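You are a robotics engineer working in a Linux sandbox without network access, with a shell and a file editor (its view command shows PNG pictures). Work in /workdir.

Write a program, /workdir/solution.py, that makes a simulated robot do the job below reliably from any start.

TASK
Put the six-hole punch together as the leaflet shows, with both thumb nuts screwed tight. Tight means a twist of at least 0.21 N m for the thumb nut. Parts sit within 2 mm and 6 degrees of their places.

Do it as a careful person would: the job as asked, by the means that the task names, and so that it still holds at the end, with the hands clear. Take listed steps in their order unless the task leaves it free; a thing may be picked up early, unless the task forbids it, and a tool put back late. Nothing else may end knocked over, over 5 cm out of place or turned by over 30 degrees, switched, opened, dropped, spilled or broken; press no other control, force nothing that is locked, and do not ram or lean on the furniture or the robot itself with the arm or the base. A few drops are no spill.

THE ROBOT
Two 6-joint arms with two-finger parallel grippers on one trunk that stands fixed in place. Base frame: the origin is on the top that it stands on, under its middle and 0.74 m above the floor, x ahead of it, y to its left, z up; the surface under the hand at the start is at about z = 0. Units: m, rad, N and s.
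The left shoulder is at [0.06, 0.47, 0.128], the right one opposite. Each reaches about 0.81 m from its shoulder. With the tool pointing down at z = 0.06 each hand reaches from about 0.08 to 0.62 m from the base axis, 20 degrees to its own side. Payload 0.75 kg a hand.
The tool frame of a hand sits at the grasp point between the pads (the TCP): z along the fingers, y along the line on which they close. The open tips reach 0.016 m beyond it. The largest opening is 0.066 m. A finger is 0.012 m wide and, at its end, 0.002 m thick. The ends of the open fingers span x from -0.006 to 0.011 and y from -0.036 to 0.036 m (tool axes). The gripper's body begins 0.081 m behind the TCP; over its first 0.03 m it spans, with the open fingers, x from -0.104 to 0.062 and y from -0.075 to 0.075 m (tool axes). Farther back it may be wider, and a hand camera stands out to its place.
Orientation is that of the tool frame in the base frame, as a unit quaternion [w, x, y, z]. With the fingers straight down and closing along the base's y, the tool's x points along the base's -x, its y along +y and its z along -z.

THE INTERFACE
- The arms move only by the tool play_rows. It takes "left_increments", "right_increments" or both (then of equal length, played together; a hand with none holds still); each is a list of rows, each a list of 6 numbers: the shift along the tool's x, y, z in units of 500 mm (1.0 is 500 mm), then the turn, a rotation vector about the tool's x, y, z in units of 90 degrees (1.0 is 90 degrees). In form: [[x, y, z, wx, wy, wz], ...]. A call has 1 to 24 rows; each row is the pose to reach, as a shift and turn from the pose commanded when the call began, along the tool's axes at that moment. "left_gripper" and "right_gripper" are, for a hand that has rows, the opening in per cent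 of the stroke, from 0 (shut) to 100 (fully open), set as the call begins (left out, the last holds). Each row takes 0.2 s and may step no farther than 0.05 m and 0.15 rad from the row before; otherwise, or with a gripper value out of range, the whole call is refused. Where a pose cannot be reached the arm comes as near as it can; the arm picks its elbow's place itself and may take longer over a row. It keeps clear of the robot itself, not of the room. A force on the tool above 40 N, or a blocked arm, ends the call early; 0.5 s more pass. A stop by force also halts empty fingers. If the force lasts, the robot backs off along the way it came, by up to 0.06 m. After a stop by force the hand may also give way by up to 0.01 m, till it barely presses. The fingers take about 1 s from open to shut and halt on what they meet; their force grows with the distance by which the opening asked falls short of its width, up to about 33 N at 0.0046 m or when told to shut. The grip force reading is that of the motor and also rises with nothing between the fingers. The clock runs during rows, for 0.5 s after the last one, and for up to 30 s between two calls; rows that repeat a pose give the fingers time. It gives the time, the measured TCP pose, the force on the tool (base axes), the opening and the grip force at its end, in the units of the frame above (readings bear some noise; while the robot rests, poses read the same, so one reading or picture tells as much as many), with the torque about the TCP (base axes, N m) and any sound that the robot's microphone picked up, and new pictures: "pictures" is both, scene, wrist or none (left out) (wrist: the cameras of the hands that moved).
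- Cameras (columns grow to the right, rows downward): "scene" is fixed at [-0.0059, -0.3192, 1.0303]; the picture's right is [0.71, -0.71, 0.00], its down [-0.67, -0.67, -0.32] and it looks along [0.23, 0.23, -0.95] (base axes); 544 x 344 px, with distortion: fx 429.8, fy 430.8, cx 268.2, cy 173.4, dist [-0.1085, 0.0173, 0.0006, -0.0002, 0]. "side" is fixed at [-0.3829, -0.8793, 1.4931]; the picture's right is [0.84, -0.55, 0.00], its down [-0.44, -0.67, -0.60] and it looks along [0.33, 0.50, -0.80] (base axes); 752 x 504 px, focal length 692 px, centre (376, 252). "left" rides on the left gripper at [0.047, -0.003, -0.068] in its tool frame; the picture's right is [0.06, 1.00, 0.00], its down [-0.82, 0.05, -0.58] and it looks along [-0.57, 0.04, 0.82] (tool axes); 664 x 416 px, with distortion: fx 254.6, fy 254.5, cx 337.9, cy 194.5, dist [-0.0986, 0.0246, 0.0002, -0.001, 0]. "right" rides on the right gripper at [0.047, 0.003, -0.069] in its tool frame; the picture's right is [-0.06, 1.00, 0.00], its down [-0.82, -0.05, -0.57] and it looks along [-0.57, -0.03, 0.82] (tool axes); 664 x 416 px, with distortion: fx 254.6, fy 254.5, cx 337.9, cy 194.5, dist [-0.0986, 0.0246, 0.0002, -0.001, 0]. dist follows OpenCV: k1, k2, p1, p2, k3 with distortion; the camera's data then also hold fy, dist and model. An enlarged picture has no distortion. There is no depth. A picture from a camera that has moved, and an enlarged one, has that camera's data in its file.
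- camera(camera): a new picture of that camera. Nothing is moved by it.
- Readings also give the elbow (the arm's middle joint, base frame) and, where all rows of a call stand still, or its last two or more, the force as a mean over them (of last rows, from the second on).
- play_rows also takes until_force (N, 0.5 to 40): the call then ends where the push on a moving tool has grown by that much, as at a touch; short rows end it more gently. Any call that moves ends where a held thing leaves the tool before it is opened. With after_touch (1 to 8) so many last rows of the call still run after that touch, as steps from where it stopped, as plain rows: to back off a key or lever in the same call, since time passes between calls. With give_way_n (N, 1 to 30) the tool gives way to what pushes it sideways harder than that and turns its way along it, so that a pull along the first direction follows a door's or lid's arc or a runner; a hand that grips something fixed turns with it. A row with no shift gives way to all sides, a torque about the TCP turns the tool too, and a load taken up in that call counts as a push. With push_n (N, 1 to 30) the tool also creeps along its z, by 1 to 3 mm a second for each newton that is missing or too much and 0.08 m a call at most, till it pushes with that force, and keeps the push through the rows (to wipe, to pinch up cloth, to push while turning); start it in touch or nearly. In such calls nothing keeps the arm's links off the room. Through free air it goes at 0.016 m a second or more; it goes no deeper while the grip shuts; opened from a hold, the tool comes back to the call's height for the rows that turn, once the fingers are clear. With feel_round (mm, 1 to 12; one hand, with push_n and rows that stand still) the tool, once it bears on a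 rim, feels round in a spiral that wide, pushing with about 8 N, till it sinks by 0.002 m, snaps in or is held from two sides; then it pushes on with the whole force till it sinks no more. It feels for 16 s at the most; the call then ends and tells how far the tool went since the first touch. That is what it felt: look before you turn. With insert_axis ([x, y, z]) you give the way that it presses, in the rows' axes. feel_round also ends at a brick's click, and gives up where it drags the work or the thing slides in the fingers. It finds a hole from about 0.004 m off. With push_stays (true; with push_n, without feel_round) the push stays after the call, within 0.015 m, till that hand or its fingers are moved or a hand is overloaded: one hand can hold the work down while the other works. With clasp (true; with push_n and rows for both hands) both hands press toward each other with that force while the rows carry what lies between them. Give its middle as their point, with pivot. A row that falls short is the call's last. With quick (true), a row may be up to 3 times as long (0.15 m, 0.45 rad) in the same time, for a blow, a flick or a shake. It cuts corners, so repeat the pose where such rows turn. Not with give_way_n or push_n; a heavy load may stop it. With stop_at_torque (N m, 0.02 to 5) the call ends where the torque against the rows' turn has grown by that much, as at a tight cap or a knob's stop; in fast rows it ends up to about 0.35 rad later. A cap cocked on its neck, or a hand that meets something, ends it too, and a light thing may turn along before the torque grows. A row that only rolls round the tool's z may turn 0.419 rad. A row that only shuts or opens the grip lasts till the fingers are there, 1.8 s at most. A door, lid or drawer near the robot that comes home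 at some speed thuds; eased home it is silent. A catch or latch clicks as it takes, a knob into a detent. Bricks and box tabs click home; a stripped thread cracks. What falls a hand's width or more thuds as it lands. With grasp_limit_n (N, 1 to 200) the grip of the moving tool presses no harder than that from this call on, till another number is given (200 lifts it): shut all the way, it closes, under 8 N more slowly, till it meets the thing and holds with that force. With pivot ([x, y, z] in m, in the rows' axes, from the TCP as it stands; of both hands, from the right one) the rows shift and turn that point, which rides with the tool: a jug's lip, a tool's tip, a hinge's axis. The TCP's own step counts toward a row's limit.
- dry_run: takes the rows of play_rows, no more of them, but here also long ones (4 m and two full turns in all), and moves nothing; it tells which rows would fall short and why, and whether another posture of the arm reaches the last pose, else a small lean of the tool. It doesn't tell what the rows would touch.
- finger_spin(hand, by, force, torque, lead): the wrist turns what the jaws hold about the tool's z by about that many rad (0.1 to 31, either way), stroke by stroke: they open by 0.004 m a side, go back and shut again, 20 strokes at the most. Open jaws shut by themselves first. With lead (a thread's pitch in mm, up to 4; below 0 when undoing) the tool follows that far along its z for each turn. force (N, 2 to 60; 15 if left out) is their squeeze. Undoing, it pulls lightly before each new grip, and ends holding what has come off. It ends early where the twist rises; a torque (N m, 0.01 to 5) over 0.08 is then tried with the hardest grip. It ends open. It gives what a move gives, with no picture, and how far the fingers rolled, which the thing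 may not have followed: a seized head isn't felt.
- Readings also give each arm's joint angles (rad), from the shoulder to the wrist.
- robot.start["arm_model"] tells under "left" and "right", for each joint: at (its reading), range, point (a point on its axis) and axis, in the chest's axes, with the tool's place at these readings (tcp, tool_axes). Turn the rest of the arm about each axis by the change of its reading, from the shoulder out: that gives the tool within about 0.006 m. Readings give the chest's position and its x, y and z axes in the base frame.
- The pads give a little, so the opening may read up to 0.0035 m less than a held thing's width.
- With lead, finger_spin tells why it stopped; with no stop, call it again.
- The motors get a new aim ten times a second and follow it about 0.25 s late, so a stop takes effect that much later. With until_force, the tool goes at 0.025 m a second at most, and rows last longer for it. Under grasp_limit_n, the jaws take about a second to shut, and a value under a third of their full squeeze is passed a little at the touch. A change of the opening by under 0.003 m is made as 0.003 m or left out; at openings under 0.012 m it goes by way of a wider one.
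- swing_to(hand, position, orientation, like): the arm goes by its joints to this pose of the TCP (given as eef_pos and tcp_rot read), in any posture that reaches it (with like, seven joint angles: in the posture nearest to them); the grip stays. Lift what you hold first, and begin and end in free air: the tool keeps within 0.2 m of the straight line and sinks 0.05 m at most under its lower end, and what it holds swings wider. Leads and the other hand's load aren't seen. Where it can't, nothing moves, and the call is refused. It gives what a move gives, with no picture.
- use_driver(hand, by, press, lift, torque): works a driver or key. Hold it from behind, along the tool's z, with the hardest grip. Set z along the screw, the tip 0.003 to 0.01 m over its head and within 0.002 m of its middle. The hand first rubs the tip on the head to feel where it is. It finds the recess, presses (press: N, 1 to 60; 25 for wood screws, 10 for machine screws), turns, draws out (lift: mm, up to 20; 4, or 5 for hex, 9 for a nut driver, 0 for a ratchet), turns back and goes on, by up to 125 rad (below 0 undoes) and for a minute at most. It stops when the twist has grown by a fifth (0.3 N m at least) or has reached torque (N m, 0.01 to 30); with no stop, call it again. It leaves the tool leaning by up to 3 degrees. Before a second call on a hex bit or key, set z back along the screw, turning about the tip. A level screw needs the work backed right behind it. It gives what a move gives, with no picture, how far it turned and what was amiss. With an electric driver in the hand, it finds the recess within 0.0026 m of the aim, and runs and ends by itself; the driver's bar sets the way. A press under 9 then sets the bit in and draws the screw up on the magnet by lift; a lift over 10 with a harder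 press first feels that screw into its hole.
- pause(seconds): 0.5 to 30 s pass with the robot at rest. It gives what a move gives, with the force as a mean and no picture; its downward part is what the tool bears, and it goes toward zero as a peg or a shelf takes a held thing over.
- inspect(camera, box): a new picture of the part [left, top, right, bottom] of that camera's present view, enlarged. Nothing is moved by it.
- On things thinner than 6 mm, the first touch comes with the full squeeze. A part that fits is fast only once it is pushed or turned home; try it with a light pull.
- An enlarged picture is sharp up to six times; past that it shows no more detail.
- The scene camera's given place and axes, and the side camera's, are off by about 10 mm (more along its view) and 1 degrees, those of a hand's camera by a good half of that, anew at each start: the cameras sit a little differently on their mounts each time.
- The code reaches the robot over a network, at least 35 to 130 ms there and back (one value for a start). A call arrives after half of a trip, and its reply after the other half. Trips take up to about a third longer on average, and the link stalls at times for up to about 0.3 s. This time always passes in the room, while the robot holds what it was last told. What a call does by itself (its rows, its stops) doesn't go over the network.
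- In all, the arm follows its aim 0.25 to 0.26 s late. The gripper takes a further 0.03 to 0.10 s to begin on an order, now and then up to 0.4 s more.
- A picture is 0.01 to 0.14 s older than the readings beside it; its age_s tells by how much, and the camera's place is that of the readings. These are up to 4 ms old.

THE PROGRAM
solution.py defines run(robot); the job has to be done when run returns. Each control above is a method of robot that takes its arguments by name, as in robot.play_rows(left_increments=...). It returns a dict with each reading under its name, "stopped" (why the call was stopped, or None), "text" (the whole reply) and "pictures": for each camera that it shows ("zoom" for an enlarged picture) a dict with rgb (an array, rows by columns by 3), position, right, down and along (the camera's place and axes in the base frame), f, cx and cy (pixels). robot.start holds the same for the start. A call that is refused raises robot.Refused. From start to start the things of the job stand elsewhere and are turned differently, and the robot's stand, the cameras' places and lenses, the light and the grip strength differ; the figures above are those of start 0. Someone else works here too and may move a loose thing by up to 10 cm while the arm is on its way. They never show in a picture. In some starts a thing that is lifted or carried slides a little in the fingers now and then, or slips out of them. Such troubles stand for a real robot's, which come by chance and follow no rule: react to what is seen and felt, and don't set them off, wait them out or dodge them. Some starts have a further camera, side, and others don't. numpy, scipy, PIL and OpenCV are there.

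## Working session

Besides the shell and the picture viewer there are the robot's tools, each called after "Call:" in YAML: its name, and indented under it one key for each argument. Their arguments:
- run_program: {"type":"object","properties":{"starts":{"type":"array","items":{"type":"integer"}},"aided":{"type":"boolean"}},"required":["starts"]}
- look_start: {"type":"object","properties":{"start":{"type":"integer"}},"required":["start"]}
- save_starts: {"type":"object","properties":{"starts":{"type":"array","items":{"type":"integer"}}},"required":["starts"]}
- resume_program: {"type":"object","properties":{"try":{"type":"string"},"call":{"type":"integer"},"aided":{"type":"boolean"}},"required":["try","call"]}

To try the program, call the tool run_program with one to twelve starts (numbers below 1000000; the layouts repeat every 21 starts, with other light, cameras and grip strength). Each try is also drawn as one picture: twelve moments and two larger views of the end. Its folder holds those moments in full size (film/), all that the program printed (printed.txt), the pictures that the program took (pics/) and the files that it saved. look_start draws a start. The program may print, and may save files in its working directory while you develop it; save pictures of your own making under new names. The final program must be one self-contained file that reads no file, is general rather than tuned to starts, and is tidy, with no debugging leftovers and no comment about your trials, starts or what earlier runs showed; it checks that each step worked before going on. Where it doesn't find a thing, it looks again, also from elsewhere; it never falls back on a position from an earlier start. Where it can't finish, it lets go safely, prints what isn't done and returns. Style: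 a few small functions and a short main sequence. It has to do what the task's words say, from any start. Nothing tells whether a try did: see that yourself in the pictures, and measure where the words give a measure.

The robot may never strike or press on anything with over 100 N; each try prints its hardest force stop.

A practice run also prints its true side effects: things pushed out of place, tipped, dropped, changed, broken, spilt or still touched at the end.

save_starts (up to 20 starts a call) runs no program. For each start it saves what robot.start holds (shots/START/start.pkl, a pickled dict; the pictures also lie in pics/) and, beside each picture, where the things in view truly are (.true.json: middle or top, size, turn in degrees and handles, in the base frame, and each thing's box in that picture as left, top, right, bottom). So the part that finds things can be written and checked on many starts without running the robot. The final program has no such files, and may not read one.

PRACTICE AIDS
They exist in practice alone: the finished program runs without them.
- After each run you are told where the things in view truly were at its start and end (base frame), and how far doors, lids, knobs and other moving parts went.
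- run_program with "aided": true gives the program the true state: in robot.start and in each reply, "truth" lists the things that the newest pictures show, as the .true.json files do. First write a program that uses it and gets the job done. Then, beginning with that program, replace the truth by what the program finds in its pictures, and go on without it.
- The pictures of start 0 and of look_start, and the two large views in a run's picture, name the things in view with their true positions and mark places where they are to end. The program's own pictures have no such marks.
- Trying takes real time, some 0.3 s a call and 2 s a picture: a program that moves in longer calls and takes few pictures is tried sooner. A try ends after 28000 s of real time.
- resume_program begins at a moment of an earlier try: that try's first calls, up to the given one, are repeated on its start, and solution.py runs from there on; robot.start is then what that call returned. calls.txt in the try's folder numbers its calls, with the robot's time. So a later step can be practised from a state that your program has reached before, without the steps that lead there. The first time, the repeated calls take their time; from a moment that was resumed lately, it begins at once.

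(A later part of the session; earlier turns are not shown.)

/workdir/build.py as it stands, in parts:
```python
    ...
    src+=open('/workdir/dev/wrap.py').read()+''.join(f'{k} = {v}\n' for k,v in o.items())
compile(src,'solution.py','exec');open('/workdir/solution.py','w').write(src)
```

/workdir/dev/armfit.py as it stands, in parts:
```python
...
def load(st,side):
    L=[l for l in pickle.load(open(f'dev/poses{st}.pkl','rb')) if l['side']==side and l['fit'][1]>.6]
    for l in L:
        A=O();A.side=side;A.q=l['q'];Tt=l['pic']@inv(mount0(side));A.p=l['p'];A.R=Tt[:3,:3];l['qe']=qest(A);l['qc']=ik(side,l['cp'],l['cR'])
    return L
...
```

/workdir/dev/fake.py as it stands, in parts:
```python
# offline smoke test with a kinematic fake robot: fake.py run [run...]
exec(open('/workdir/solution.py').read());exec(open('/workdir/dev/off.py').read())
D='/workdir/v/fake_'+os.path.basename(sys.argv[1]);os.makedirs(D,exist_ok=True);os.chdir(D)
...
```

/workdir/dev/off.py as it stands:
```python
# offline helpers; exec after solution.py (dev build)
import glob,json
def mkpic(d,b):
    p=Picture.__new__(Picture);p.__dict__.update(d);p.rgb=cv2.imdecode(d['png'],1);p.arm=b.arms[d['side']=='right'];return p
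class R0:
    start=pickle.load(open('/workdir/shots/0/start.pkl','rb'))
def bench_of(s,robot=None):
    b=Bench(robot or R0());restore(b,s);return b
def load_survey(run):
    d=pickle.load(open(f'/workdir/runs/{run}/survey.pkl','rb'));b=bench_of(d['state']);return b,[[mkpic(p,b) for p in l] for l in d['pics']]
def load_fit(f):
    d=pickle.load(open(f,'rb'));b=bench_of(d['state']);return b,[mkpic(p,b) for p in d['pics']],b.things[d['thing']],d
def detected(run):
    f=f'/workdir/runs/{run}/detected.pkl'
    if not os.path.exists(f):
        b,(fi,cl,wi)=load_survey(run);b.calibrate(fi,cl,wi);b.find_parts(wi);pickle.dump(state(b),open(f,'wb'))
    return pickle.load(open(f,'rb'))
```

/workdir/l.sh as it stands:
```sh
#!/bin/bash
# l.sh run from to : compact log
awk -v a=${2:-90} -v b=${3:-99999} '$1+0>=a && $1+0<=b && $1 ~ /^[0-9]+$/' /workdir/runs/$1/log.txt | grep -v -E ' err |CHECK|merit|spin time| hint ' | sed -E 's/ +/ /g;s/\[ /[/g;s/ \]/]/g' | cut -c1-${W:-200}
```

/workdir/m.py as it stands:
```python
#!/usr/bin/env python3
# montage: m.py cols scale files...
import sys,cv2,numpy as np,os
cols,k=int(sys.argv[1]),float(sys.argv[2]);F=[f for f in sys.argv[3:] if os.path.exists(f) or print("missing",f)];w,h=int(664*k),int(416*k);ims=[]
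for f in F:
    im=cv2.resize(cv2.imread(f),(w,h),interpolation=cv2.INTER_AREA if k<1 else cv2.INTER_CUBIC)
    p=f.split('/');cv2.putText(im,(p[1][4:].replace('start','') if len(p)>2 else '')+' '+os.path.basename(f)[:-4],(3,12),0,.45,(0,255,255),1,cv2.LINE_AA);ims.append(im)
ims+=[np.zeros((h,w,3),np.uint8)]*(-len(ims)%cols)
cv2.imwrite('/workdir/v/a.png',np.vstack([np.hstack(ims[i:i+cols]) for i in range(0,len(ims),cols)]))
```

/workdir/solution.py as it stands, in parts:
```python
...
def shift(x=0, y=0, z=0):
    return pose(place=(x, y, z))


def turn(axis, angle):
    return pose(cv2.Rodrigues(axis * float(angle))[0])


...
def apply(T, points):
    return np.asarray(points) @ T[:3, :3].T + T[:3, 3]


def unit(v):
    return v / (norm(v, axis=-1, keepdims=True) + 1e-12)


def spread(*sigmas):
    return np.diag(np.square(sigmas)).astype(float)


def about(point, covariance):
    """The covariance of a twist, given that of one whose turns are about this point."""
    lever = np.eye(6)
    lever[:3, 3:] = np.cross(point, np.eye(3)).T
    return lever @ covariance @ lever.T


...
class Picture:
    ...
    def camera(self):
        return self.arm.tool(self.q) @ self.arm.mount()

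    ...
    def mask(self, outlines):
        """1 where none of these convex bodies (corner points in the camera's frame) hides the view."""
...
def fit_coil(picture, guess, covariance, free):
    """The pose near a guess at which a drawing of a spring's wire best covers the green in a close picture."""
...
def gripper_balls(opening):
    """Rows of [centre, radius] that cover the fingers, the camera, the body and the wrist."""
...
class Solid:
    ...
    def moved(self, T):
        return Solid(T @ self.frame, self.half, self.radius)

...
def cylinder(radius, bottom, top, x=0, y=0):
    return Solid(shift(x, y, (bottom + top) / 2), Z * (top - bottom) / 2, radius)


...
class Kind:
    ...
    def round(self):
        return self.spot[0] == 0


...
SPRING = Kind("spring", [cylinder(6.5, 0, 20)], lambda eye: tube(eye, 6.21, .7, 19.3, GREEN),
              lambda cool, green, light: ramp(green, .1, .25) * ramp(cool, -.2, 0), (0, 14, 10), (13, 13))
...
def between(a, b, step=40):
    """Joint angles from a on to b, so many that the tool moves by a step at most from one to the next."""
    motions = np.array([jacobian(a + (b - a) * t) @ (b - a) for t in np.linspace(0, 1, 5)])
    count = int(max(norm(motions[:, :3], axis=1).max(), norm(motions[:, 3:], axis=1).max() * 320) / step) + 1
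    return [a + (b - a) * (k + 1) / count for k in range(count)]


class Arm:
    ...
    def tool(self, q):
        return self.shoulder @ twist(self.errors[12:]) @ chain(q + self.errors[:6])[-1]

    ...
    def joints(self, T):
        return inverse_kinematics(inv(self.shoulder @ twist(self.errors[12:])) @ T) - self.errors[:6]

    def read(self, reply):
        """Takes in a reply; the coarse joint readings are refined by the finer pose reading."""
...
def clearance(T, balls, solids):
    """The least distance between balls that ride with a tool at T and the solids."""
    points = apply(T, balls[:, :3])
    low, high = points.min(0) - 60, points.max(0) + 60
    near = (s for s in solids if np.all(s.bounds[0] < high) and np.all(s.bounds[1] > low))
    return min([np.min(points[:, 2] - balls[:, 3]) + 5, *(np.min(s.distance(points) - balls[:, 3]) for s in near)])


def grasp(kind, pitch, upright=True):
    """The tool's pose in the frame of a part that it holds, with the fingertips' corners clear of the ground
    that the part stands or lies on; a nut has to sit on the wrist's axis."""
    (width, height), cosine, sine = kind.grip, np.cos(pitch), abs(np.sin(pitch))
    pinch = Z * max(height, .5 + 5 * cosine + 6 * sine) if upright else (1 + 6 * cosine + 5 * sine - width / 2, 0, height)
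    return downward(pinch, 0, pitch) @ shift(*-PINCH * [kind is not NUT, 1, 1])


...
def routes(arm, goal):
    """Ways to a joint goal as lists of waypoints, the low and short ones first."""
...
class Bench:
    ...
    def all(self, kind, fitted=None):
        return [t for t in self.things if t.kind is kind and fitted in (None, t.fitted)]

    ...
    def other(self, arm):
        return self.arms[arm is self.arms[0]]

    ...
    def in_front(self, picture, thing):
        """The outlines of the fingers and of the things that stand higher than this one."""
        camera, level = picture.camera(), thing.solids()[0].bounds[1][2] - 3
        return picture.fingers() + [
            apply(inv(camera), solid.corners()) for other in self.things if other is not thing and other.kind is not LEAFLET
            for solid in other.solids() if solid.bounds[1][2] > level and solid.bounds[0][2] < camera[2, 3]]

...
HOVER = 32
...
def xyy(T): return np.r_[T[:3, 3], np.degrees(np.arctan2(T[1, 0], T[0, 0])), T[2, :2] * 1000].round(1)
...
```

View /workdir/v/a.png

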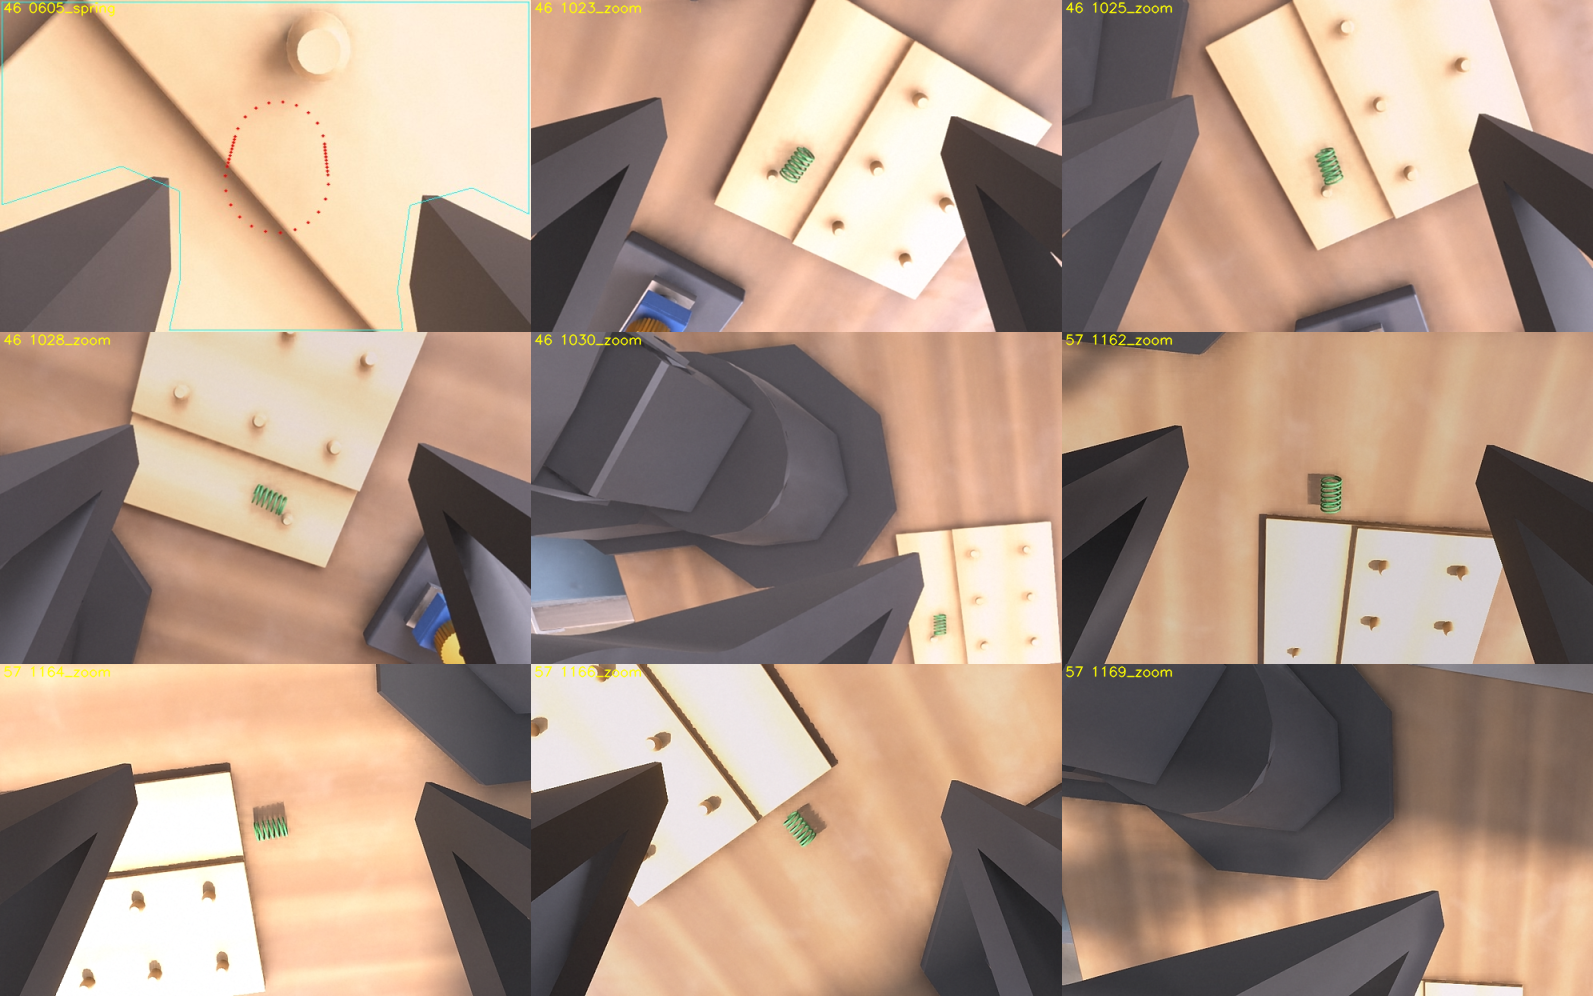

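```bash
cd /workdir; for s in 48 50 53 54 55 58; do echo == $s; grep -B7 "SETBACK" runs/018_start$s/log.txt | grep -v -E " err |merit|CHECK" | sed -E 's/ +/ /g;s/\[ /[/g;s/ \]/]/g' | cut -c1-130; done
```

```text
== 48
 549 side spring 0.94
 549 side spring 0.93
 551 PLAN spring left pick [334.3 211. -0.2 -45.] pitch 10 to [203. -86. 41. 75.] open 25 0 4s 1
 553 fit spring q 5.6623003e-06 [-0.28 0.78 -0.33 2.92 -4.43 0.]
 554 grip 18 18.6 0.0
 555 SETBACK the spring is not where it was 
== 50
 137 grip 27 27.3 0.0
 139 fit spacer collar q 0.58 [0.65 -0.32 0.49 -12.73 -14.26 -0.02]
 142 PLAN spacer collar left pick [58.2 88.4 0.4 30.] pitch 10 to [201. 77. 22. -74.] open 34 0 11s 2
 144 fit spacer collar q 0.0 [-0. 0. 0. -0. 0. 0.]
 145 grip 27 26.7 0.1
 146 SETBACK the spacer collar is not where it was 
--
 628 settle 14 [0.12 -0.31 0.68] [28. 12. 4.]
 630 grip 18 18.0 0.0
 632 grip 18 18.0 0.2
 633 SETBACK the spring does not go in 
== 53
 646 settle 3 [0.22 -0.01 0.02] [11. 3. -3.]
 649 fit spring q 0.72894984 [0.03 0.13 0.01 0.64 -4.74 -0.]
 649 at [0.1 0.5 11.8 -0.2 -9. -4.1] [-0.4, 0.1, 0.6]
 650 grip 18 17.5 0.0
 652 fit spring q 0.60394675 [-0.33 0.19 1.86 95.34 106.77 0.]
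 653 grip 18 17.5 0.0
 654 SETBACK the spring has not stayed in its place 
== 54
 98 PLAN die plate left pick [297.7 52.6 12.6 -89.3] pitch 0 to [209. 46. 16. -90.] open 42 0 1s 1
 100 fit die plate q 0.94 [0.25 -0.02 -0.05 -0.07 -0.88 0.81]
 102 settle 0 [0.11 -0.08 -0.97] [-0. -1. -2.]
 103 grip 0 29.5 33.2
 104 ! play_rows stopped in row 11 (left hand): the held thing left the tool; the commanded pose is now the measured one ['stopped
 106 grip 35 35.0 0.2
 107 SETBACK the left arm was stopped in row 11 (left hand): the held thing left the tool; the commanded pose is now the measured 
--
 643 settle 3 [-0.35 0.03 -0.1] [8. -3. 1.]
 646 fit spring q 0.83724767 [-0.07 0.03 0.01 0.65 -3.53 0.]
 646 at [-1.2 -0.2 12. 0. -10.4 3.8] [0.9, -2.4, 1.7]
 647 grip 18 17.5 0.0
 649 fit spring q 0.65514976 [0.1 -0.26 0.44 113.65 148.9 0.]
 650 grip 18 17.5 0.0
 651 SETBACK the spring has not stayed in its place 
== 55
 136 grip 27 26.6 0.0
 138 fit spacer collar q 0.51 [0.21 -0.16 0.02 6.92 -4.35 -0.]
 141 PLAN spacer collar right pick [67.5 -178.8 0.9 90.] pitch 0 to [186. -64. 22. 74.] open 34 0 10s 2
 143 fit spacer collar q 0.0 [0. -0. 0. 0. -0. 0.]
 144 grip 27 26.6 0.1
 145 SETBACK the spacer collar is not where it was 
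--
 601 settle 3 [-0.15 -0.09 0.06] [5. -2. 3.]
 603 fit spring q 0.7411325 [-0.24 -0.03 -0.05 1.73 -23.22 0.]
 603 at [-1. -0.2 11.1 0.2 12.3 5.] [0.3, -1.0, 0.2]
 604 grip 18 17.6 0.1
 606 fit spring q 0.554359 [-1.29 0.25 0.42 27.12 159.27 -0.]
 607 grip 18 17.6 0.0
 608 SETBACK the spring has not stayed in its place 
--
 680 dry right hand would fall short: row 3, 4, 5, 6, 7, 8, 9, 10, 11, 12, 13, 14, 15, 16, 17, 18, 19, 20 (row 3: the arm would me
 682 PLAN spring left pick [165. 18.1 43.2 -60.7] pitch -10 to [165. 16. 41. -91.] open 25 0 24s 3
 684 fit spring q 0.24382079 [0.33 0.26 -0.56 49.6 44.18 -0.]
 685 grip 18 17.8 0.0
 686 SETBACK the spring is not where it was 
--
 825 settle 11 [0.32 0.34 0.07] [8. -5. -3.]
 828 fit spring q 0.77511054 [0.29 0.17 -0.01 1.13 -11.16 -0.]
 828 at [-0.1 1. 11.9 -0.2 1.9 8.8] [-0.3, 0.5, 0.5]
 829 grip 18 17.9 0.2
 831 fit spring q 0.8109959 [-0.15 1.57 -0.25 278.48 -4.87 -0.]
 832 grip 18 17.9 0.1
 833 SETBACK the spring has not stayed in its place 
--
 903 pin block [216 -209 0 0]91
 903 leaflet [474 -268 0 2]91
 905 PLAN spring left pick [162.7 35.5 43.3 -76.3] pitch 0 to [160. 36. 41. -76.] open 25 0 5s 1
 907 fit spring q 0.38895804 [-0.6 0.13 1.05 22.73 28.65 0.]
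 908 grip 18 17.8 0.1
 909 SETBACK the spring is not where it was 
--
1020 fit pin q 0.72 [-0.05 0.03 0.04 0.11 1.03 -0.]
1020 at [-0.5 0.1 7.3 0.1 -18.9 -3.1] [-0.9, -2.5, -3.1]
1022 fit pin q 0.72 [-0.02 -0.01 -0.02 -0.08 0.89 -0.]
1022 at [0.3 0.2 1.5 0. -1. 3.7] [0.5, 0.5, 1.0]
1023 grip 19 18.6 0.1
1025 fit pin q 0.48 [0.28 -4.88 -0.87 -126.36 17.76 0.03]
1026 grip 19 18.6 0.1
1027 SETBACK the pin has not stayed in its place 
== 58
 203 grip 35 34.7 0.0
 205 fit guide bar q 0.91 [-0.56 -0.05 -0.4 -7.02 -1.67 -1.04]
 208 PLAN thumb nut left pick [273.1 361.9 -0.7 -30.] pitch 0 to [189. 82. 51. -77.] open 40 0 15s 2
 210 fit thumb nut q 0.0 [-0. 0. -0. -0. 0. 0.]
 211 grip 33 32.9 0.0
 212 SETBACK the thumb nut is not where it was 
```

```bash
cd /workdir; W=130 ./l.sh 018_start57 463 490;  W=130 ./l.sh 018_start57 615 745 | head -70
```

```text
 463 PLAN spring left pick [205.4 323.9 -0.2 -45.] pitch 10 to [206. 22. 41. -60.] open 25 0 4s 1
 465 fit spring q 0.86897767 [0.3 0.05 -0.01 0.27 0.24 0.]
 468 settle 1 [0.48 -0.4 0.93] [-6. -3. 1.]
 469 grip 0 11.6 28.4
 473 fit spring q 0.8485763 [0.14 0.02 -0.02 -0.07 -6.54 0.]
 473 fit guide bar q 0.94 [-0.57 0.34 0.03 -2.23 0.65 -2.64]
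 481 settle 6 [0.26 -0.28 0.09] [5. 0. -1.]
 483 fit spring q 0.4948015 [0.01 -0.03 -0.02 1.31 27.86 -0.]
 483 at [-0.3 0.5 11.1 -0.1 -37.7 6.3] [0.5, -0.3, 0.0]
 484 grip 18 18.4 0.1
 486 fit spring q 0.47564146 [-0.99 0.58 1.01 20.97 51.28 -0.]
 487 grip 18 18.4 0.0
 488 SETBACK the spring has not stayed in its place 
 615 PLAN spring right pick [94.5 -12.7 1.1 -30.] pitch 10 to [206. -106. 41. 60.] open 20 0 33s 3
 617 fit spring q 0.88971263 [-0.13 -0.17 -0.03 0.01 0.33 -0.]
 620 settle 1 [0.51 0.58 0.23] [4. -7. 6.]
 621 grip 0 11.0 28.5
 625 fit spring q 0.85147625 [-0.04 0.09 -0.05 0.53 -14.45 -0.]
 625 fit guide bar q 0.91 [0.37 0.08 0.16 -1.55 -0.81 -2.76]
 641 settle 14 [0.44 0.19 0.02] [-9. -2. 6.]
 644 fit spring q 0.8662227 [-0.37 0.01 -0.02 0.82 4.73 0.]
 644 at [1.7 -0.6 16. 0.6 -2.1 -7.8] [-1.5, -2.3, 3.5]
 646 fit spring q 0.8657865 [-0.02 -0.04 0. -0.03 2.11 0.]
 646 at [3.2 -0.4 15.9 -0.3 12.9 -0.9] [0.4, 0.8, 7.8]
 650 fit spring q 0.86483365 [0.07 0.04 -0.01 0.21 -5.17 -0.]
 650 fit guide bar q 0.9 [-0.08 0.26 0.35 -0.73 -1.45 -0.11]
 656 settle 4 [0.37 0.26 0.02] [-8. -1. 2.]
 659 fit spring q 0.86971223 [-0.04 -0.02 -0.01 0.31 5.08 -0.]
 659 at [1.6 -1. 15.8 0.3 -2. -7.8] [-0.8, -2.2, 1.3]
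 661 fit spring q 0.86714464 [-0.02 -0.03 0.01 0.07 2.15 -0.]
 661 at [3.4 -1.2 15.7 -0.2 13.4 -1.5] [0.8, -0.3, 6.3]
 665 fit spring q 0.85763013 [0.12 0.05 0. -0.09 -11.41 -0.]
 665 fit guide bar q 0.9 [0.18 -0.02 -0. -0.35 -0.75 0.5]
 676 settle 9 [0.35 0.36 0.02] [-10. -9. 18.]
 679 fit spring q 0.85976267 [-0.13 -0.04 -0. 0.3 11.31 -0.]
 679 at [1.6 -0.7 15.9 1.3 -8.1 -16.8] [-0.7, -1.5, 1.6]
 681 fit spring q 0.8637539 [-0.01 0.03 0.02 0.39 0.02 -0.]
 681 at [3.3 0.4 15.9 -0.1 19. 1.6] [1.2, 4.1, 9.8]
 685 fit spring q 0.84146076 [0.14 0.02 -0.02 1.3 -12.03 0.]
 685 fit guide bar q 0.91 [-0.16 -0.03 0.42 0.18 -0.99 0.06]
 693 settle 6 [0.13 0.38 0.02] [-14. -9. 11.]
 696 fit spring q 0.8629068 [-0.14 -0.01 0.01 -0.34 12.15 -0.]
 696 at [2.2 -0.7 15.7 0.8 -12.7 -20.9] [-0.9, -1.4, 1.5]
 698 fit spring q 0.86474764 [-0. -0. -0.01 -0.09 -0.49 0.]
 698 at [2.3 -0.8 15.5 0.2 14.9 -0.1] [1.5, 1.8, 7.1]
 702 fit spring q 0.8384102 [0.1 -0.02 -0.01 0.35 -9.28 -0.]
 702 fit guide bar q 0.89 [0.02 0.02 0.58 -1.19 -1.45 0.19]
 709 settle 5 [0.27 0.34 0.01] [-7. -8. 5.]
 712 fit spring q 0.85976416 [-0.1 0.02 -0. 0.15 9.51 0.]
 712 at [1.6 -0.7 15.2 0.3 -5.3 -14.] [-0.1, -1.9, 0.5]
 715 fit spring q 0.8672521 [0.05 0.02 0. -0.17 -2.56 -0.]
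 715 at [2.8 0.9 15.1 0. 17.5 1.] [-0.4, -0.1, 3.0]
 719 fit spring q 0.7944686 [0.05 0.01 0. 1.19 -6.21 0.]
 719 fit guide bar q 0.86 [0.1 -0.15 0.3 -1.35 -0.79 -0.95]
 722 settle 1 [0.21 -0.29 0.02] [-12. -1. 4.]
 725 fit spring q 0.8641351 [-0.06 -0.01 0.01 0.27 5.54 0.]
 725 at [1.4 -1.2 15.5 0.2 -5.5 -11.1] [-0.4, 1.1, 4.1]
 728 fit spring q 0.8600945 [-0.01 -0.04 0.01 0.02 1.98 0.]
 728 at [2.1 0.2 15.2 -0.1 10.3 2.6] [-0.5, 3.2, 6.8]
 732 fit spring q 0.84831256 [0.15 -0.01 0.01 1.2 -11.74 -0.]
 736 settle 3 [0.55 0.07 -0.1] [-12. -13. 6.]
 738 grip 18 18.1 0.1
 740 grip 18 18.1 0.2
 741 SETBACK the spring does not go in 
```

```bash
cd /workdir; r=runs/018_start; ./m.py 4 .6 ${r}53/fits/06{49,52}_spring.jpg ${r}54/fits/06{46,49}_spring.jpg ${r}55/fits/06{03,06,84}_spring.jpg ${r}55/fits/08{28,31}_spring.jpg ${r}55/fits/0907_spring.jpg ${r}55/fits/102{2,5}_pin.jpg ${r}57/fits/0{483,486,644,646}_spring.jpg;  W=130 ./l.sh 018_start50 490 633 | grep -E "PLAN| at |settle" | head -30
```

```text
 491 settle 6 [0.11 -0.16 0.07] [10. 4. 1.]
 494 at [-0.4 0.4 10.8 -0.1 -32.4 -12.] [-0.6, 2.4, -1.5]
 503 PLAN spring left pick [127.3 338.4 0.2 -75.] pitch 10 to [201. -5. 41. -74.] open 25 0 3s 1
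 511 settle 4 [0.04 -0.35 0.91] [-4. 2. -5.]
 520 settle 2 [0.1 0.07 0.12] [10. 6. 4.]
 523 at [0.3 1. 14.8 0.2 -22.2 -5.8] [-1.0, 4.8, -1.3]
 526 at [1.8 1.2 14.9 0.1 8.3 1.9] [-0.5, 2.0, 0.7]
 536 settle 4 [-0.28 -0.06 0.17] [12. 6. 3.]
 539 at [0.9 1.1 14.7 0.2 -26.2 0.2] [0.4, -3.4, 7.1]
 542 at [0.7 1.8 14.4 0.3 -1.6 2.4] [1.1, -4.2, 9.8]
 553 settle 4 [-0.01 0.22 0.2] [17. 12. 4.]
 556 at [-0.3 0.8 15. 0.1 -27.3 -9.3] [-3.0, 5.7, -0.8]
 559 at [0.6 2.3 14.6 0.3 -4.7 4.9] [-0.4, 4.1, -0.2]
 570 settle 5 [0.3 0.04 0.11] [11. 4. 2.]
 573 at [-0.1 0.7 16. 0. -22.7 -3.1] [-2.0, 4.4, -0.3]
 575 at [1. 0.9 15.9 0.1 7.2 3.6] [-0.5, 1.5, 1.9]
 588 settle 6 [-0.25 0.25 0.17] [16. 7. 4.]
 591 at [-0.4 1.4 12.6 0.2 -42.1 -3.] [-0.1, -2.7, 3.6]
 594 at [-0.5 1.1 12.7 0.1 -14.1 -1.7] [-1.5, 6.5, -1.3]
 603 settle 3 [0.24 -0.23 0.08] [7. 6. 1.]
 606 at [0.9 1.3 15.4 0. -20.6 -2.7] [-0.8, 5.1, -1.7]
 609 at [0.5 1.5 15. 0.1 -1.8 3.2] [-1.3, 1.4, 0.2]
 628 settle 14 [0.12 -0.31 0.68] [28. 12. 4.]
```

View /workdir/v/a.png

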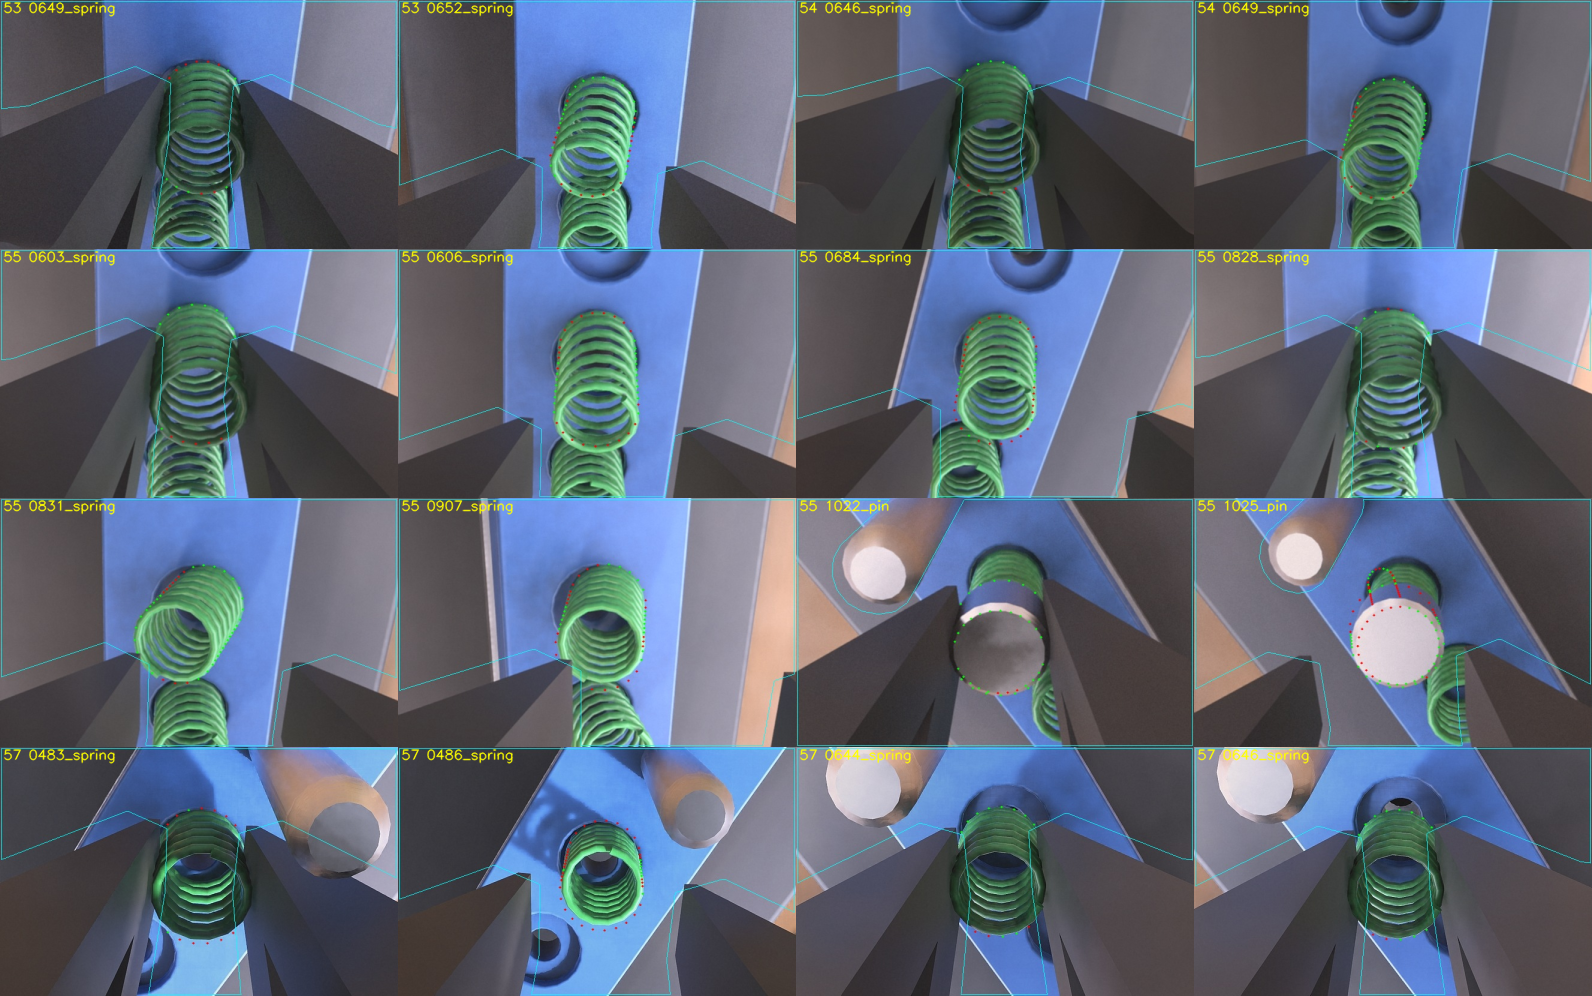

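```bash
cd /workdir; W=170 ./l.sh 018_start55 608 1110 | grep -E "PLAN|SETBACK| spring \[|fit spring| at " | awk '/PLAN/{n=0} /fit spring| at /{n++; if(n>1)next} {print}' | cut -c1-170;  W=170 ./l.sh 018_start53 654 760 | grep -E "PLAN|SETBACK| spring \[" ; W=170 ./l.sh 018_start54 651 760 | grep -E "PLAN|SETBACK| spring \["; sed -n '/^def fit_coil/,$p' src/b_vision.py; r=runs/018_start50/fits; ./m.py 4 .6 $r/05{15,16,17,23,26,39,42,56,59,73,75,91,94}_spring.jpg | wc -l
```

```text
 608 SETBACK the spring has not stayed in its place 
 678 spring [140 121 41]F90 [144 103 41]F87 [149 84 41]F77 [170 -2 41]F74 [504 162 -1]65 [165 18 43]T82
 682 PLAN spring left pick [165. 18.1 43.2 -60.7] pitch -10 to [165. 16. 41. -91.] open 25 0 24s 3
 684 fit spring q 0.24382079 [0.33 0.26 -0.56 49.6 44.18 -0.]
 686 SETBACK the spring is not where it was 
 759 spring [140 120 41]F90 [144 102 41]F87 [149 84 41]F77 [170 -3 41]F74 [165 18 43]T79 [501 163 1]68
 763 PLAN spring left pick [165.3 17.9 42.8 -76.1] pitch 0 to [165. 16. 41. -76.] open 25 0 29s 3
 765 fit spring q 0.7896157 [-0.08 -0.25 -0.56 -4.44 4.77 0.]
 802 PLAN spring left pick [501. 163. 0.7 -0.] pitch 0 to [161. 34. 41. -76.] open 25 0 2s 1
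 805 fit spring q 0.9048432 [0.65 0.06 0.02 0.45 -0.1 -0.]
 833 SETBACK the spring has not stayed in its place 
 903 spring [140 122 41]F90 [144 104 41]F87 [148 85 41]F77 [170 -1 41]F74 [165 17 41]F79 [163 36 43]T91
 905 PLAN spring left pick [162.7 35.5 43.3 -76.3] pitch 0 to [160. 36. 41. -76.] open 25 0 5s 1
 907 fit spring q 0.38895804 [-0.6 0.13 1.05 22.73 28.65 0.]
 909 SETBACK the spring is not where it was 
 973 spring [140 121 41]F90 [144 102 41]F87 [149 84 41]F77 [170 -3 41]F74 [165 16 41]F79 [163 36 43]T76
 976 PLAN spring left pick [162.8 35.6 43. -47.3] pitch 0 to [161. 34. 41. -76.] open 25 0 16s 2
 978 fit spring q 0.8830729 [0.02 0.04 -0.16 17.3 13.53 -0.]
 999 PLAN pin right pick [392.2 -115.5 2. 120.] pitch 10 to [170. -2. 31. 74.] open 26 0 13s 2
1020 at [-0.5 0.1 7.3 0.1 -18.9 -3.1] [-0.9, -2.5, -3.1]
1027 SETBACK the pin has not stayed in its place 
1080 spring [140 121 41]F90 [144 103 41]F87 [149 84 41]F77 [170 -2 41]F74 [165 16 41]F79 [161 35 41]F76
1087 PLAN pin right pick [314.1 -325.7 1.6 30.] pitch 0 to [166. 16. 31. 119.] open 26 0 13s 2
1108 at [-0.3 -0.3 7.8 -0.1 -10.4 2.1] [1.3, 3.0, 0.4]
 654 SETBACK the spring has not stayed in its place 
 712 spring [152 59 41]F94 [152 40 41]F90 [152 21 41]F85 [152 -68 41]F82 [152 -49 41]F76 [152 -30 43]T87
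 715 PLAN spring right pick [151.9 -29.6 42.7 90.7] pitch 10 to [152. -30. 41. 75.] open 25 0 28s 2
 745 PLAN pin right pick [280.7 -176.7 1.3 60.] pitch 10 to [152. -69. 31. 105.] open 26 0 5s 1
 651 SETBACK the spring has not stayed in its place 
 716 spring [210 110 41]F94 [210 91 41]F94 [210 72 41]F93 [209 -17 41]F93 [129 87 0]68 [209 2 43]T90
 719 PLAN spring right pick [209.1 2.2 42.9 105.5] pitch 10 to [209. 2. 41. 89.] open 25 0 21s 2
 745 PLAN spring left pick [128.7 87.3 0.3 15.] pitch 0 to [209. 21. 41. -91.] open 25 0 26s 3
def fit_coil(picture, guess, covariance, free):
    """The pose near a guess at which a drawing of a spring's wire best covers the green in a close picture."""
    turns = np.linspace(0, 7, 99)
    wire = np.c_[5.76 * np.cos(2 * np.pi * turns), 5.76 * np.sin(2 * np.pi * turns), np.interp(turns, (.55, 6.45), (.6, 19.4))]
    T = inv(picture.camera()) @ guess
    scale = 5 * apply(T, Z * 10)[2] / picture.focal[0]
    corner = picture.pixels(apply(T, Z * 10)) * scale - 90
    seen, free = (cv2.warpAffine(np.float32(image), np.c_[np.eye(2) * scale, -corner], (180, 180))
                  for image in (cv2.GaussianBlur(picture.green(.17), (0, 0), .4 / scale), free))

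    def drawn(v, phase):
        uv = picture.pixels(apply(T @ twist([*v[:5], 0]) @ turn(Z, phase + v[5]), wire)) * scale - corner
        fine = cv2.polylines(np.zeros((540, 540), np.uint8), [np.int32(48 * uv + 16)], False, 255, 16, shift=4)
        return cv2.resize(fine, (180, 180), interpolation=cv2.INTER_AREA) / np.float32(255)

    free = free * cv2.dilate(drawn(np.zeros(6), 0), np.ones((61, 61)))
    prior, steps, fits = inv(covariance + spread(0, 0, 0, 0, 0, .5)), np.array([.15, .15, .15, .012, .012, .05]), []
    for phase in np.arange(8) * np.pi / 4:
        v = np.zeros(6)
        for blur in (8, 8, 6, 4, 3, 2, 2, 1.3, 1, 1):
            gaps = np.array([cv2.GaussianBlur((seen - drawn(v + step, phase)) * free, (0, 0), blur)[::2, ::2].ravel()
                             for step in (0, *np.diag(steps))])
            slope = (gaps[0] - gaps[1:]) / steps[:, None]
            v = v + np.linalg.solve(slope @ slope.T + prior, slope @ gaps[0] - prior @ v)
        misfit = np.sum((free * (seen - drawn(v, phase))) ** 2)
        share = (np.sum(free * np.maximum(seen, drawn(v, phase))) - misfit) / (np.sum(free * np.maximum(seen, drawn(v, phase))) + 100)
        fits.append((misfit + 4 * v @ prior @ v, Fit(guess @ twist([*v[:5], 0]), slope @ slope.T, share ** 3)))
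    return min(fits, key=lambda option: option[0])[1]


2
```

```bash
cd /workdir; export OMP_NUM_THREADS=1; cat > dev/s30.py <<'EOF'
exec(open('/workdir/solution.py').read()); exec(open('/workdir/dev/off.py').read())
import re
note=lambda *a:None
for run in sys.argv[1:]:
    log=open(f'runs/{run}/log.txt').read().split('\n')
    plans=[(int(l.split()[0]),l) for l in log if 'PLAN' in l and 'None' not in l]+[(99999,'')]
    sb=[int(l.split()[0]) for l in log if 'SETBACK' in l]
    for (a,l),(e,_) in zip(plans,plans[1:]):
        if 'spring' not in l: continue
        out=[]
        for f in sorted(glob.glob(f'runs/{run}/fits/*_spring.pkl')):
            n=int(os.path.basename(f)[:4])
            if a<n<e and len(out)<4:
                b,P,t,d=load_fit(f);p=P[0];T=d['pose']
                ray=unit((inv(T)@p.camera())[:3,3]-Z*10)
                cov=spread(.5,.5,.5,.03,.03,.001);cov[:3,:3]+=9*np.outer(ray,ray)
                r=fit_coil(p,T,about(Z*10,cov),p.mask(b.in_front(p,t)))
                out.append('%s%5.1f(%2d)'%('h' if d['held'] is not None else ' ',apply(inv(T)@r.pose,Z*10)[2],r.quality*100))
        ats=[re.sub(r'[\[\]]',' ',x).split()[4] for x in log if ' at ' in x and a<int(x.split()[0])<e]
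        m=re.sub(r'[\[\]]',' ',l).split()
        print(run[9:],a,m[3][0],'%4.0f %4.0f'%(float(m[5]),float(m[6])),'p',m[10],*out,'|',*ats[:4],'SB'*any(a<s<e for s in sb))
EOF
(python3 dev/s30.py 018_start{53,54,55} > /tmp/a.txt &  python3 dev/s30.py 018_start{57,50,43} > /tmp/b.txt; wait); cat /tmp/a.txt /tmp/b.txt
```

```text
53 452 l   46   91 p 10    9.5(88) h  9.9(87) h  7.8(88)    9.4(86) | 11.1 
53 479 l    2  104 p 20    8.9(81) h  9.5(80) h  8.7(78) h  7.5(79) | 14.5 14.3 10.7 
53 521 l  -80  338 p 0    9.5(90) h  5.7(55) h  9.1(76)   10.2(82) | 10.8 
53 549 l  310  179 p 0   10.3(90) h 10.1(77) h 10.4(74)   10.2(85) | 11.3 
53 581 l  162  388 p 20   10.9(82) h 10.7(82) h  9.8(80)   10.9(76) | 9.8 
53 611 l  115  174 p 45    9.8(83) h 10.0(88) | 
53 631 l  361  370 p 0   10.8(87) h 11.4(69) h  9.9(72)   11.1(62) | 11.8 SB
53 715 r  152  -30 p 10   10.2(82) h  9.5(89) h  8.9(87)   10.2(86) | 11. 
54 527 l  116  229 p 10    9.4(86) h  9.7(85) h  6.8(84)    9.6(82) | 10.8 
54 555 l   76  194 p 0    9.4(90) h 11.6(85) h 11.3(82)   10.3(86) | 10.4 
54 580 l   27  188 p 0    8.8(89) h 10.3(76) h  7.5(81)    9.9(85) | 10.8 
54 604 l   78  303 p 10    8.8(85) h  9.8(87) h  7.0(86)    9.7(82) | 12.3 
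54 629 l  377  245 p 0   10.2(90) h 10.9(80) h 10.9(84)   10.9(64) | 12. SB
54 719 r  209    2 p 10   10.4(85) h  8.1(83) h  8.4(81)   10.4(82) | 11. 
54 745 l  129   87 p 0    8.9(90) h 10.0(79) h  9.0(82)   10.5(87) | 10.9 
55 476 l   53  282 p 10    9.8(89) h 10.1(86) h  8.5(85)    9.5(83) | 10.8 
55 510 l  104  335 p 10    9.7(88) h 10.4(89) h  8.8(85)    9.9(83) | 10.8 
55 537 l  334  376 p 0    9.9(90) h  8.8(65) h  8.7(75)    9.9(83) | 10.9 
55 563 l  374  251 p 0    9.7(87) h 10.1(70) h  9.2(74)   10.5(85) | 11.1 
55 586 l  283  329 p 0   11.8(90) h  6.8(64) h  9.9(73)   10.0(56) | 11.1 SB
55 682 l  165   18 p -10   13.2(22) | SB
55 763 l  165   18 p 0   10.1(79) h  9.9(68) h  8.7(75) h  8.3(74) | 12.7 12.5 10.5 
55 802 l  501  163 p 0   10.5(90) h  4.4(67) h  9.7(77)   11.0(84) | 11.9 SB
55 905 l  163   36 p 0   13.8(31) | SB
55 976 l  163   36 p 0    9.6(88) h 10.4(85) h  9.2(86)    9.9(83) | 10. 
57 463 l  205  324 p 10   10.7(87) h  8.9(86) h 10.1(45)   11.6(45) | 11.1 SB
57 558 l  334  230 p 0    9.2(89) h  9.9(76) h  9.0(67)   11.2(64) | 10.9 
57 585 l  266  302 p 0    9.3(89) h  9.8(80) h  9.8(69) h  9.8(74) | 13.4 10.6 
57 615 r   94  -13 p 10    9.7(89) h  8.8(86) h  7.6(88) h  8.0(88) | 16. 15.9 15.8 15.7 SB
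57 793 l  245  218 p 10    9.3(89) h  9.7(89) h  9.1(86)   10.4(86) | 10.2 
57 823 r   96  -12 p 10    9.7(89) h 10.1(83) h 10.1(89) h  9.9(88) | 12.8 12.8 10.8 SB
50 472 l  176  184 p 10    9.9(86) h 10.2(86) h  6.8(86)    9.7(83) | 10.8 
50 503 l  127  338 p 10   11.2(86) h  8.4(86) h  8.3(68) h  8.1(78) | 14.8 14.9 14.7 14.4 SB
50 692 l  334  168 p 0   10.1(89) h 10.4(78) h  9.3(78)   10.6(82) | 10.6 
50 719 l  274  123 p 0   10.1(90) h  9.5(83) h  9.4(78) h  8.6(75) | 12.8 10.1 
50 750 l  128  336 p 20   10.8(80) h 11.2(81) h 10.0(80)   10.1(73) | 12.1 
50 779 l  382  178 p -10    9.1(76) h  9.9(77) h  9.7(72)    9.9(71) | 11.2 
50 806 l  520   -8 p 30   11.4(78) h 11.6(78) h 11.6(72)    9.9(59) | 10.9 
43 404 l   38  305 p 10    9.4(89) h 10.0(86) h  7.5(88)    9.8(84) | 10.8 
43 430 l  355  229 p 0    9.1(86) h  9.4(80) h  9.7(77) h  9.6(63) | 12.9 10.5 
43 459 l   60  148 p 0    8.9(88) h  9.2(67) h  8.5(64)   11.4(75) | 10.5 
43 483 l  467  206 p 0    8.8(84) h 10.0(76) h  8.4(73)    9.4(74) | 9.8 
43 509 l  469   31 p 10   10.1(89) h  9.9(81) h  7.4(87)    9.6(81) | 10. 
43 537 l  530   22 p 30   11.5(78) h 11.6(10) h 10.5(69)   10.6(64) | 10.3 
```

```bash
cd /workdir; export OMP_NUM_THREADS=1; ls runs/018_start46/state* | tr '\n' ' ' | sed 's/runs.018_start46.//g'; cat > dev/s31.py <<'EOF'
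exec(open('/workdir/solution.py').read()); exec(open('/workdir/dev/off.py').read())
note=lambda *a:None
b=bench_of(pickle.load(open('runs/018_start46/state_0457.pkl','rb')))
arm=b.arms[0]; print(xyy(arm.tool(arm.q)), xyy(b.arms[1].tool(b.arms[1].q)))
part=min(b.all(SPRING),key=lambda t:norm(t.middle-[4,148,10]))
P=shift(3.7,148.3,.9)@turn(Z,np.radians(-165)); T=shift(z=HOVER)@P@grasp(SPRING,np.radians(10))
goal=arm.joints(T); print(goal, arm.q)
balls=gripper_balls(66); other=b.arms[1]
solids=b.solids()+[cylinder(120, 20, 400).moved(shift(*other.tool(other.q)[:3, 3]))]
print(clearance(T,balls,solids), clearance(T,gripper_balls(25),solids))
for w in routes(arm,goal):
    cs=[(round(clearance(arm.tool(q),balls,solids)),xyy(arm.tool(q))[:4].round()) for a,c in zip([arm.q,*w],w) for q in between(a,c,15)]
    print(len(w),min(cs,key=lambda c:c[0]))
EOF
python3 dev/s31.py
```

```text
state_0090.pkl state_0128.pkl state_0152.pkl state_0174.pkl state_0200.pkl state_0220.pkl state_0291.pkl state_0309.pkl state_0394.pkl state_0457.pkl state_0510.pkl state_0534.pkl state_0537.pkl state_0572.pkl state_0575.pkl state_0598.pkl state_0601.pkl state_0667.pkl state_0685.pkl state_0688.pkl state_0710.pkl state_0713.pkl state_0779.pkl state_0839.pkl state_0897.pkl state_0957.pkl state_1014.pkl [ 317.8  290.   157.2 -165.3  359.3   -4.3] [ 300.8 -379.2  247.9 -150.     7.4   -1.4]
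[-1.86  0.12  2.03  0.21  1.07  0.98] [-0.47  0.06  1.79 -0.2   1.56 -0.65]
31.423132556177258 20.276674616276928
3 (-7, array([ 49., 144.,  67.,  39.]))
4 (-4, array([116., 162.,  74.,  52.]))
4 (-28, array([ 58., 119.,  66.,  33.]))
3 (-6, array([ 49., 145.,  96.,  39.]))
4 (-2, array([116., 162., 101.,  52.]))
4 (-27, array([ 57., 119.,  97.,  33.]))
3 (-5, array([ 50., 145., 127.,  39.]))
4 (2, array([ 59., 150., 127.,  33.]))
4 (-27, array([ 59., 119., 130.,  33.]))
3 (-5, array([ 50., 145., 168.,  39.]))
4 (3, array([ 61., 150., 170.,  34.]))
4 (-27, array([ 59., 119., 174.,  33.]))
3 (-5, array([ 50., 145., 228.,  39.]))
4 (3, array([ 61., 150., 230.,  34.]))
4 (-27, array([ 58., 119., 234.,  33.]))
```

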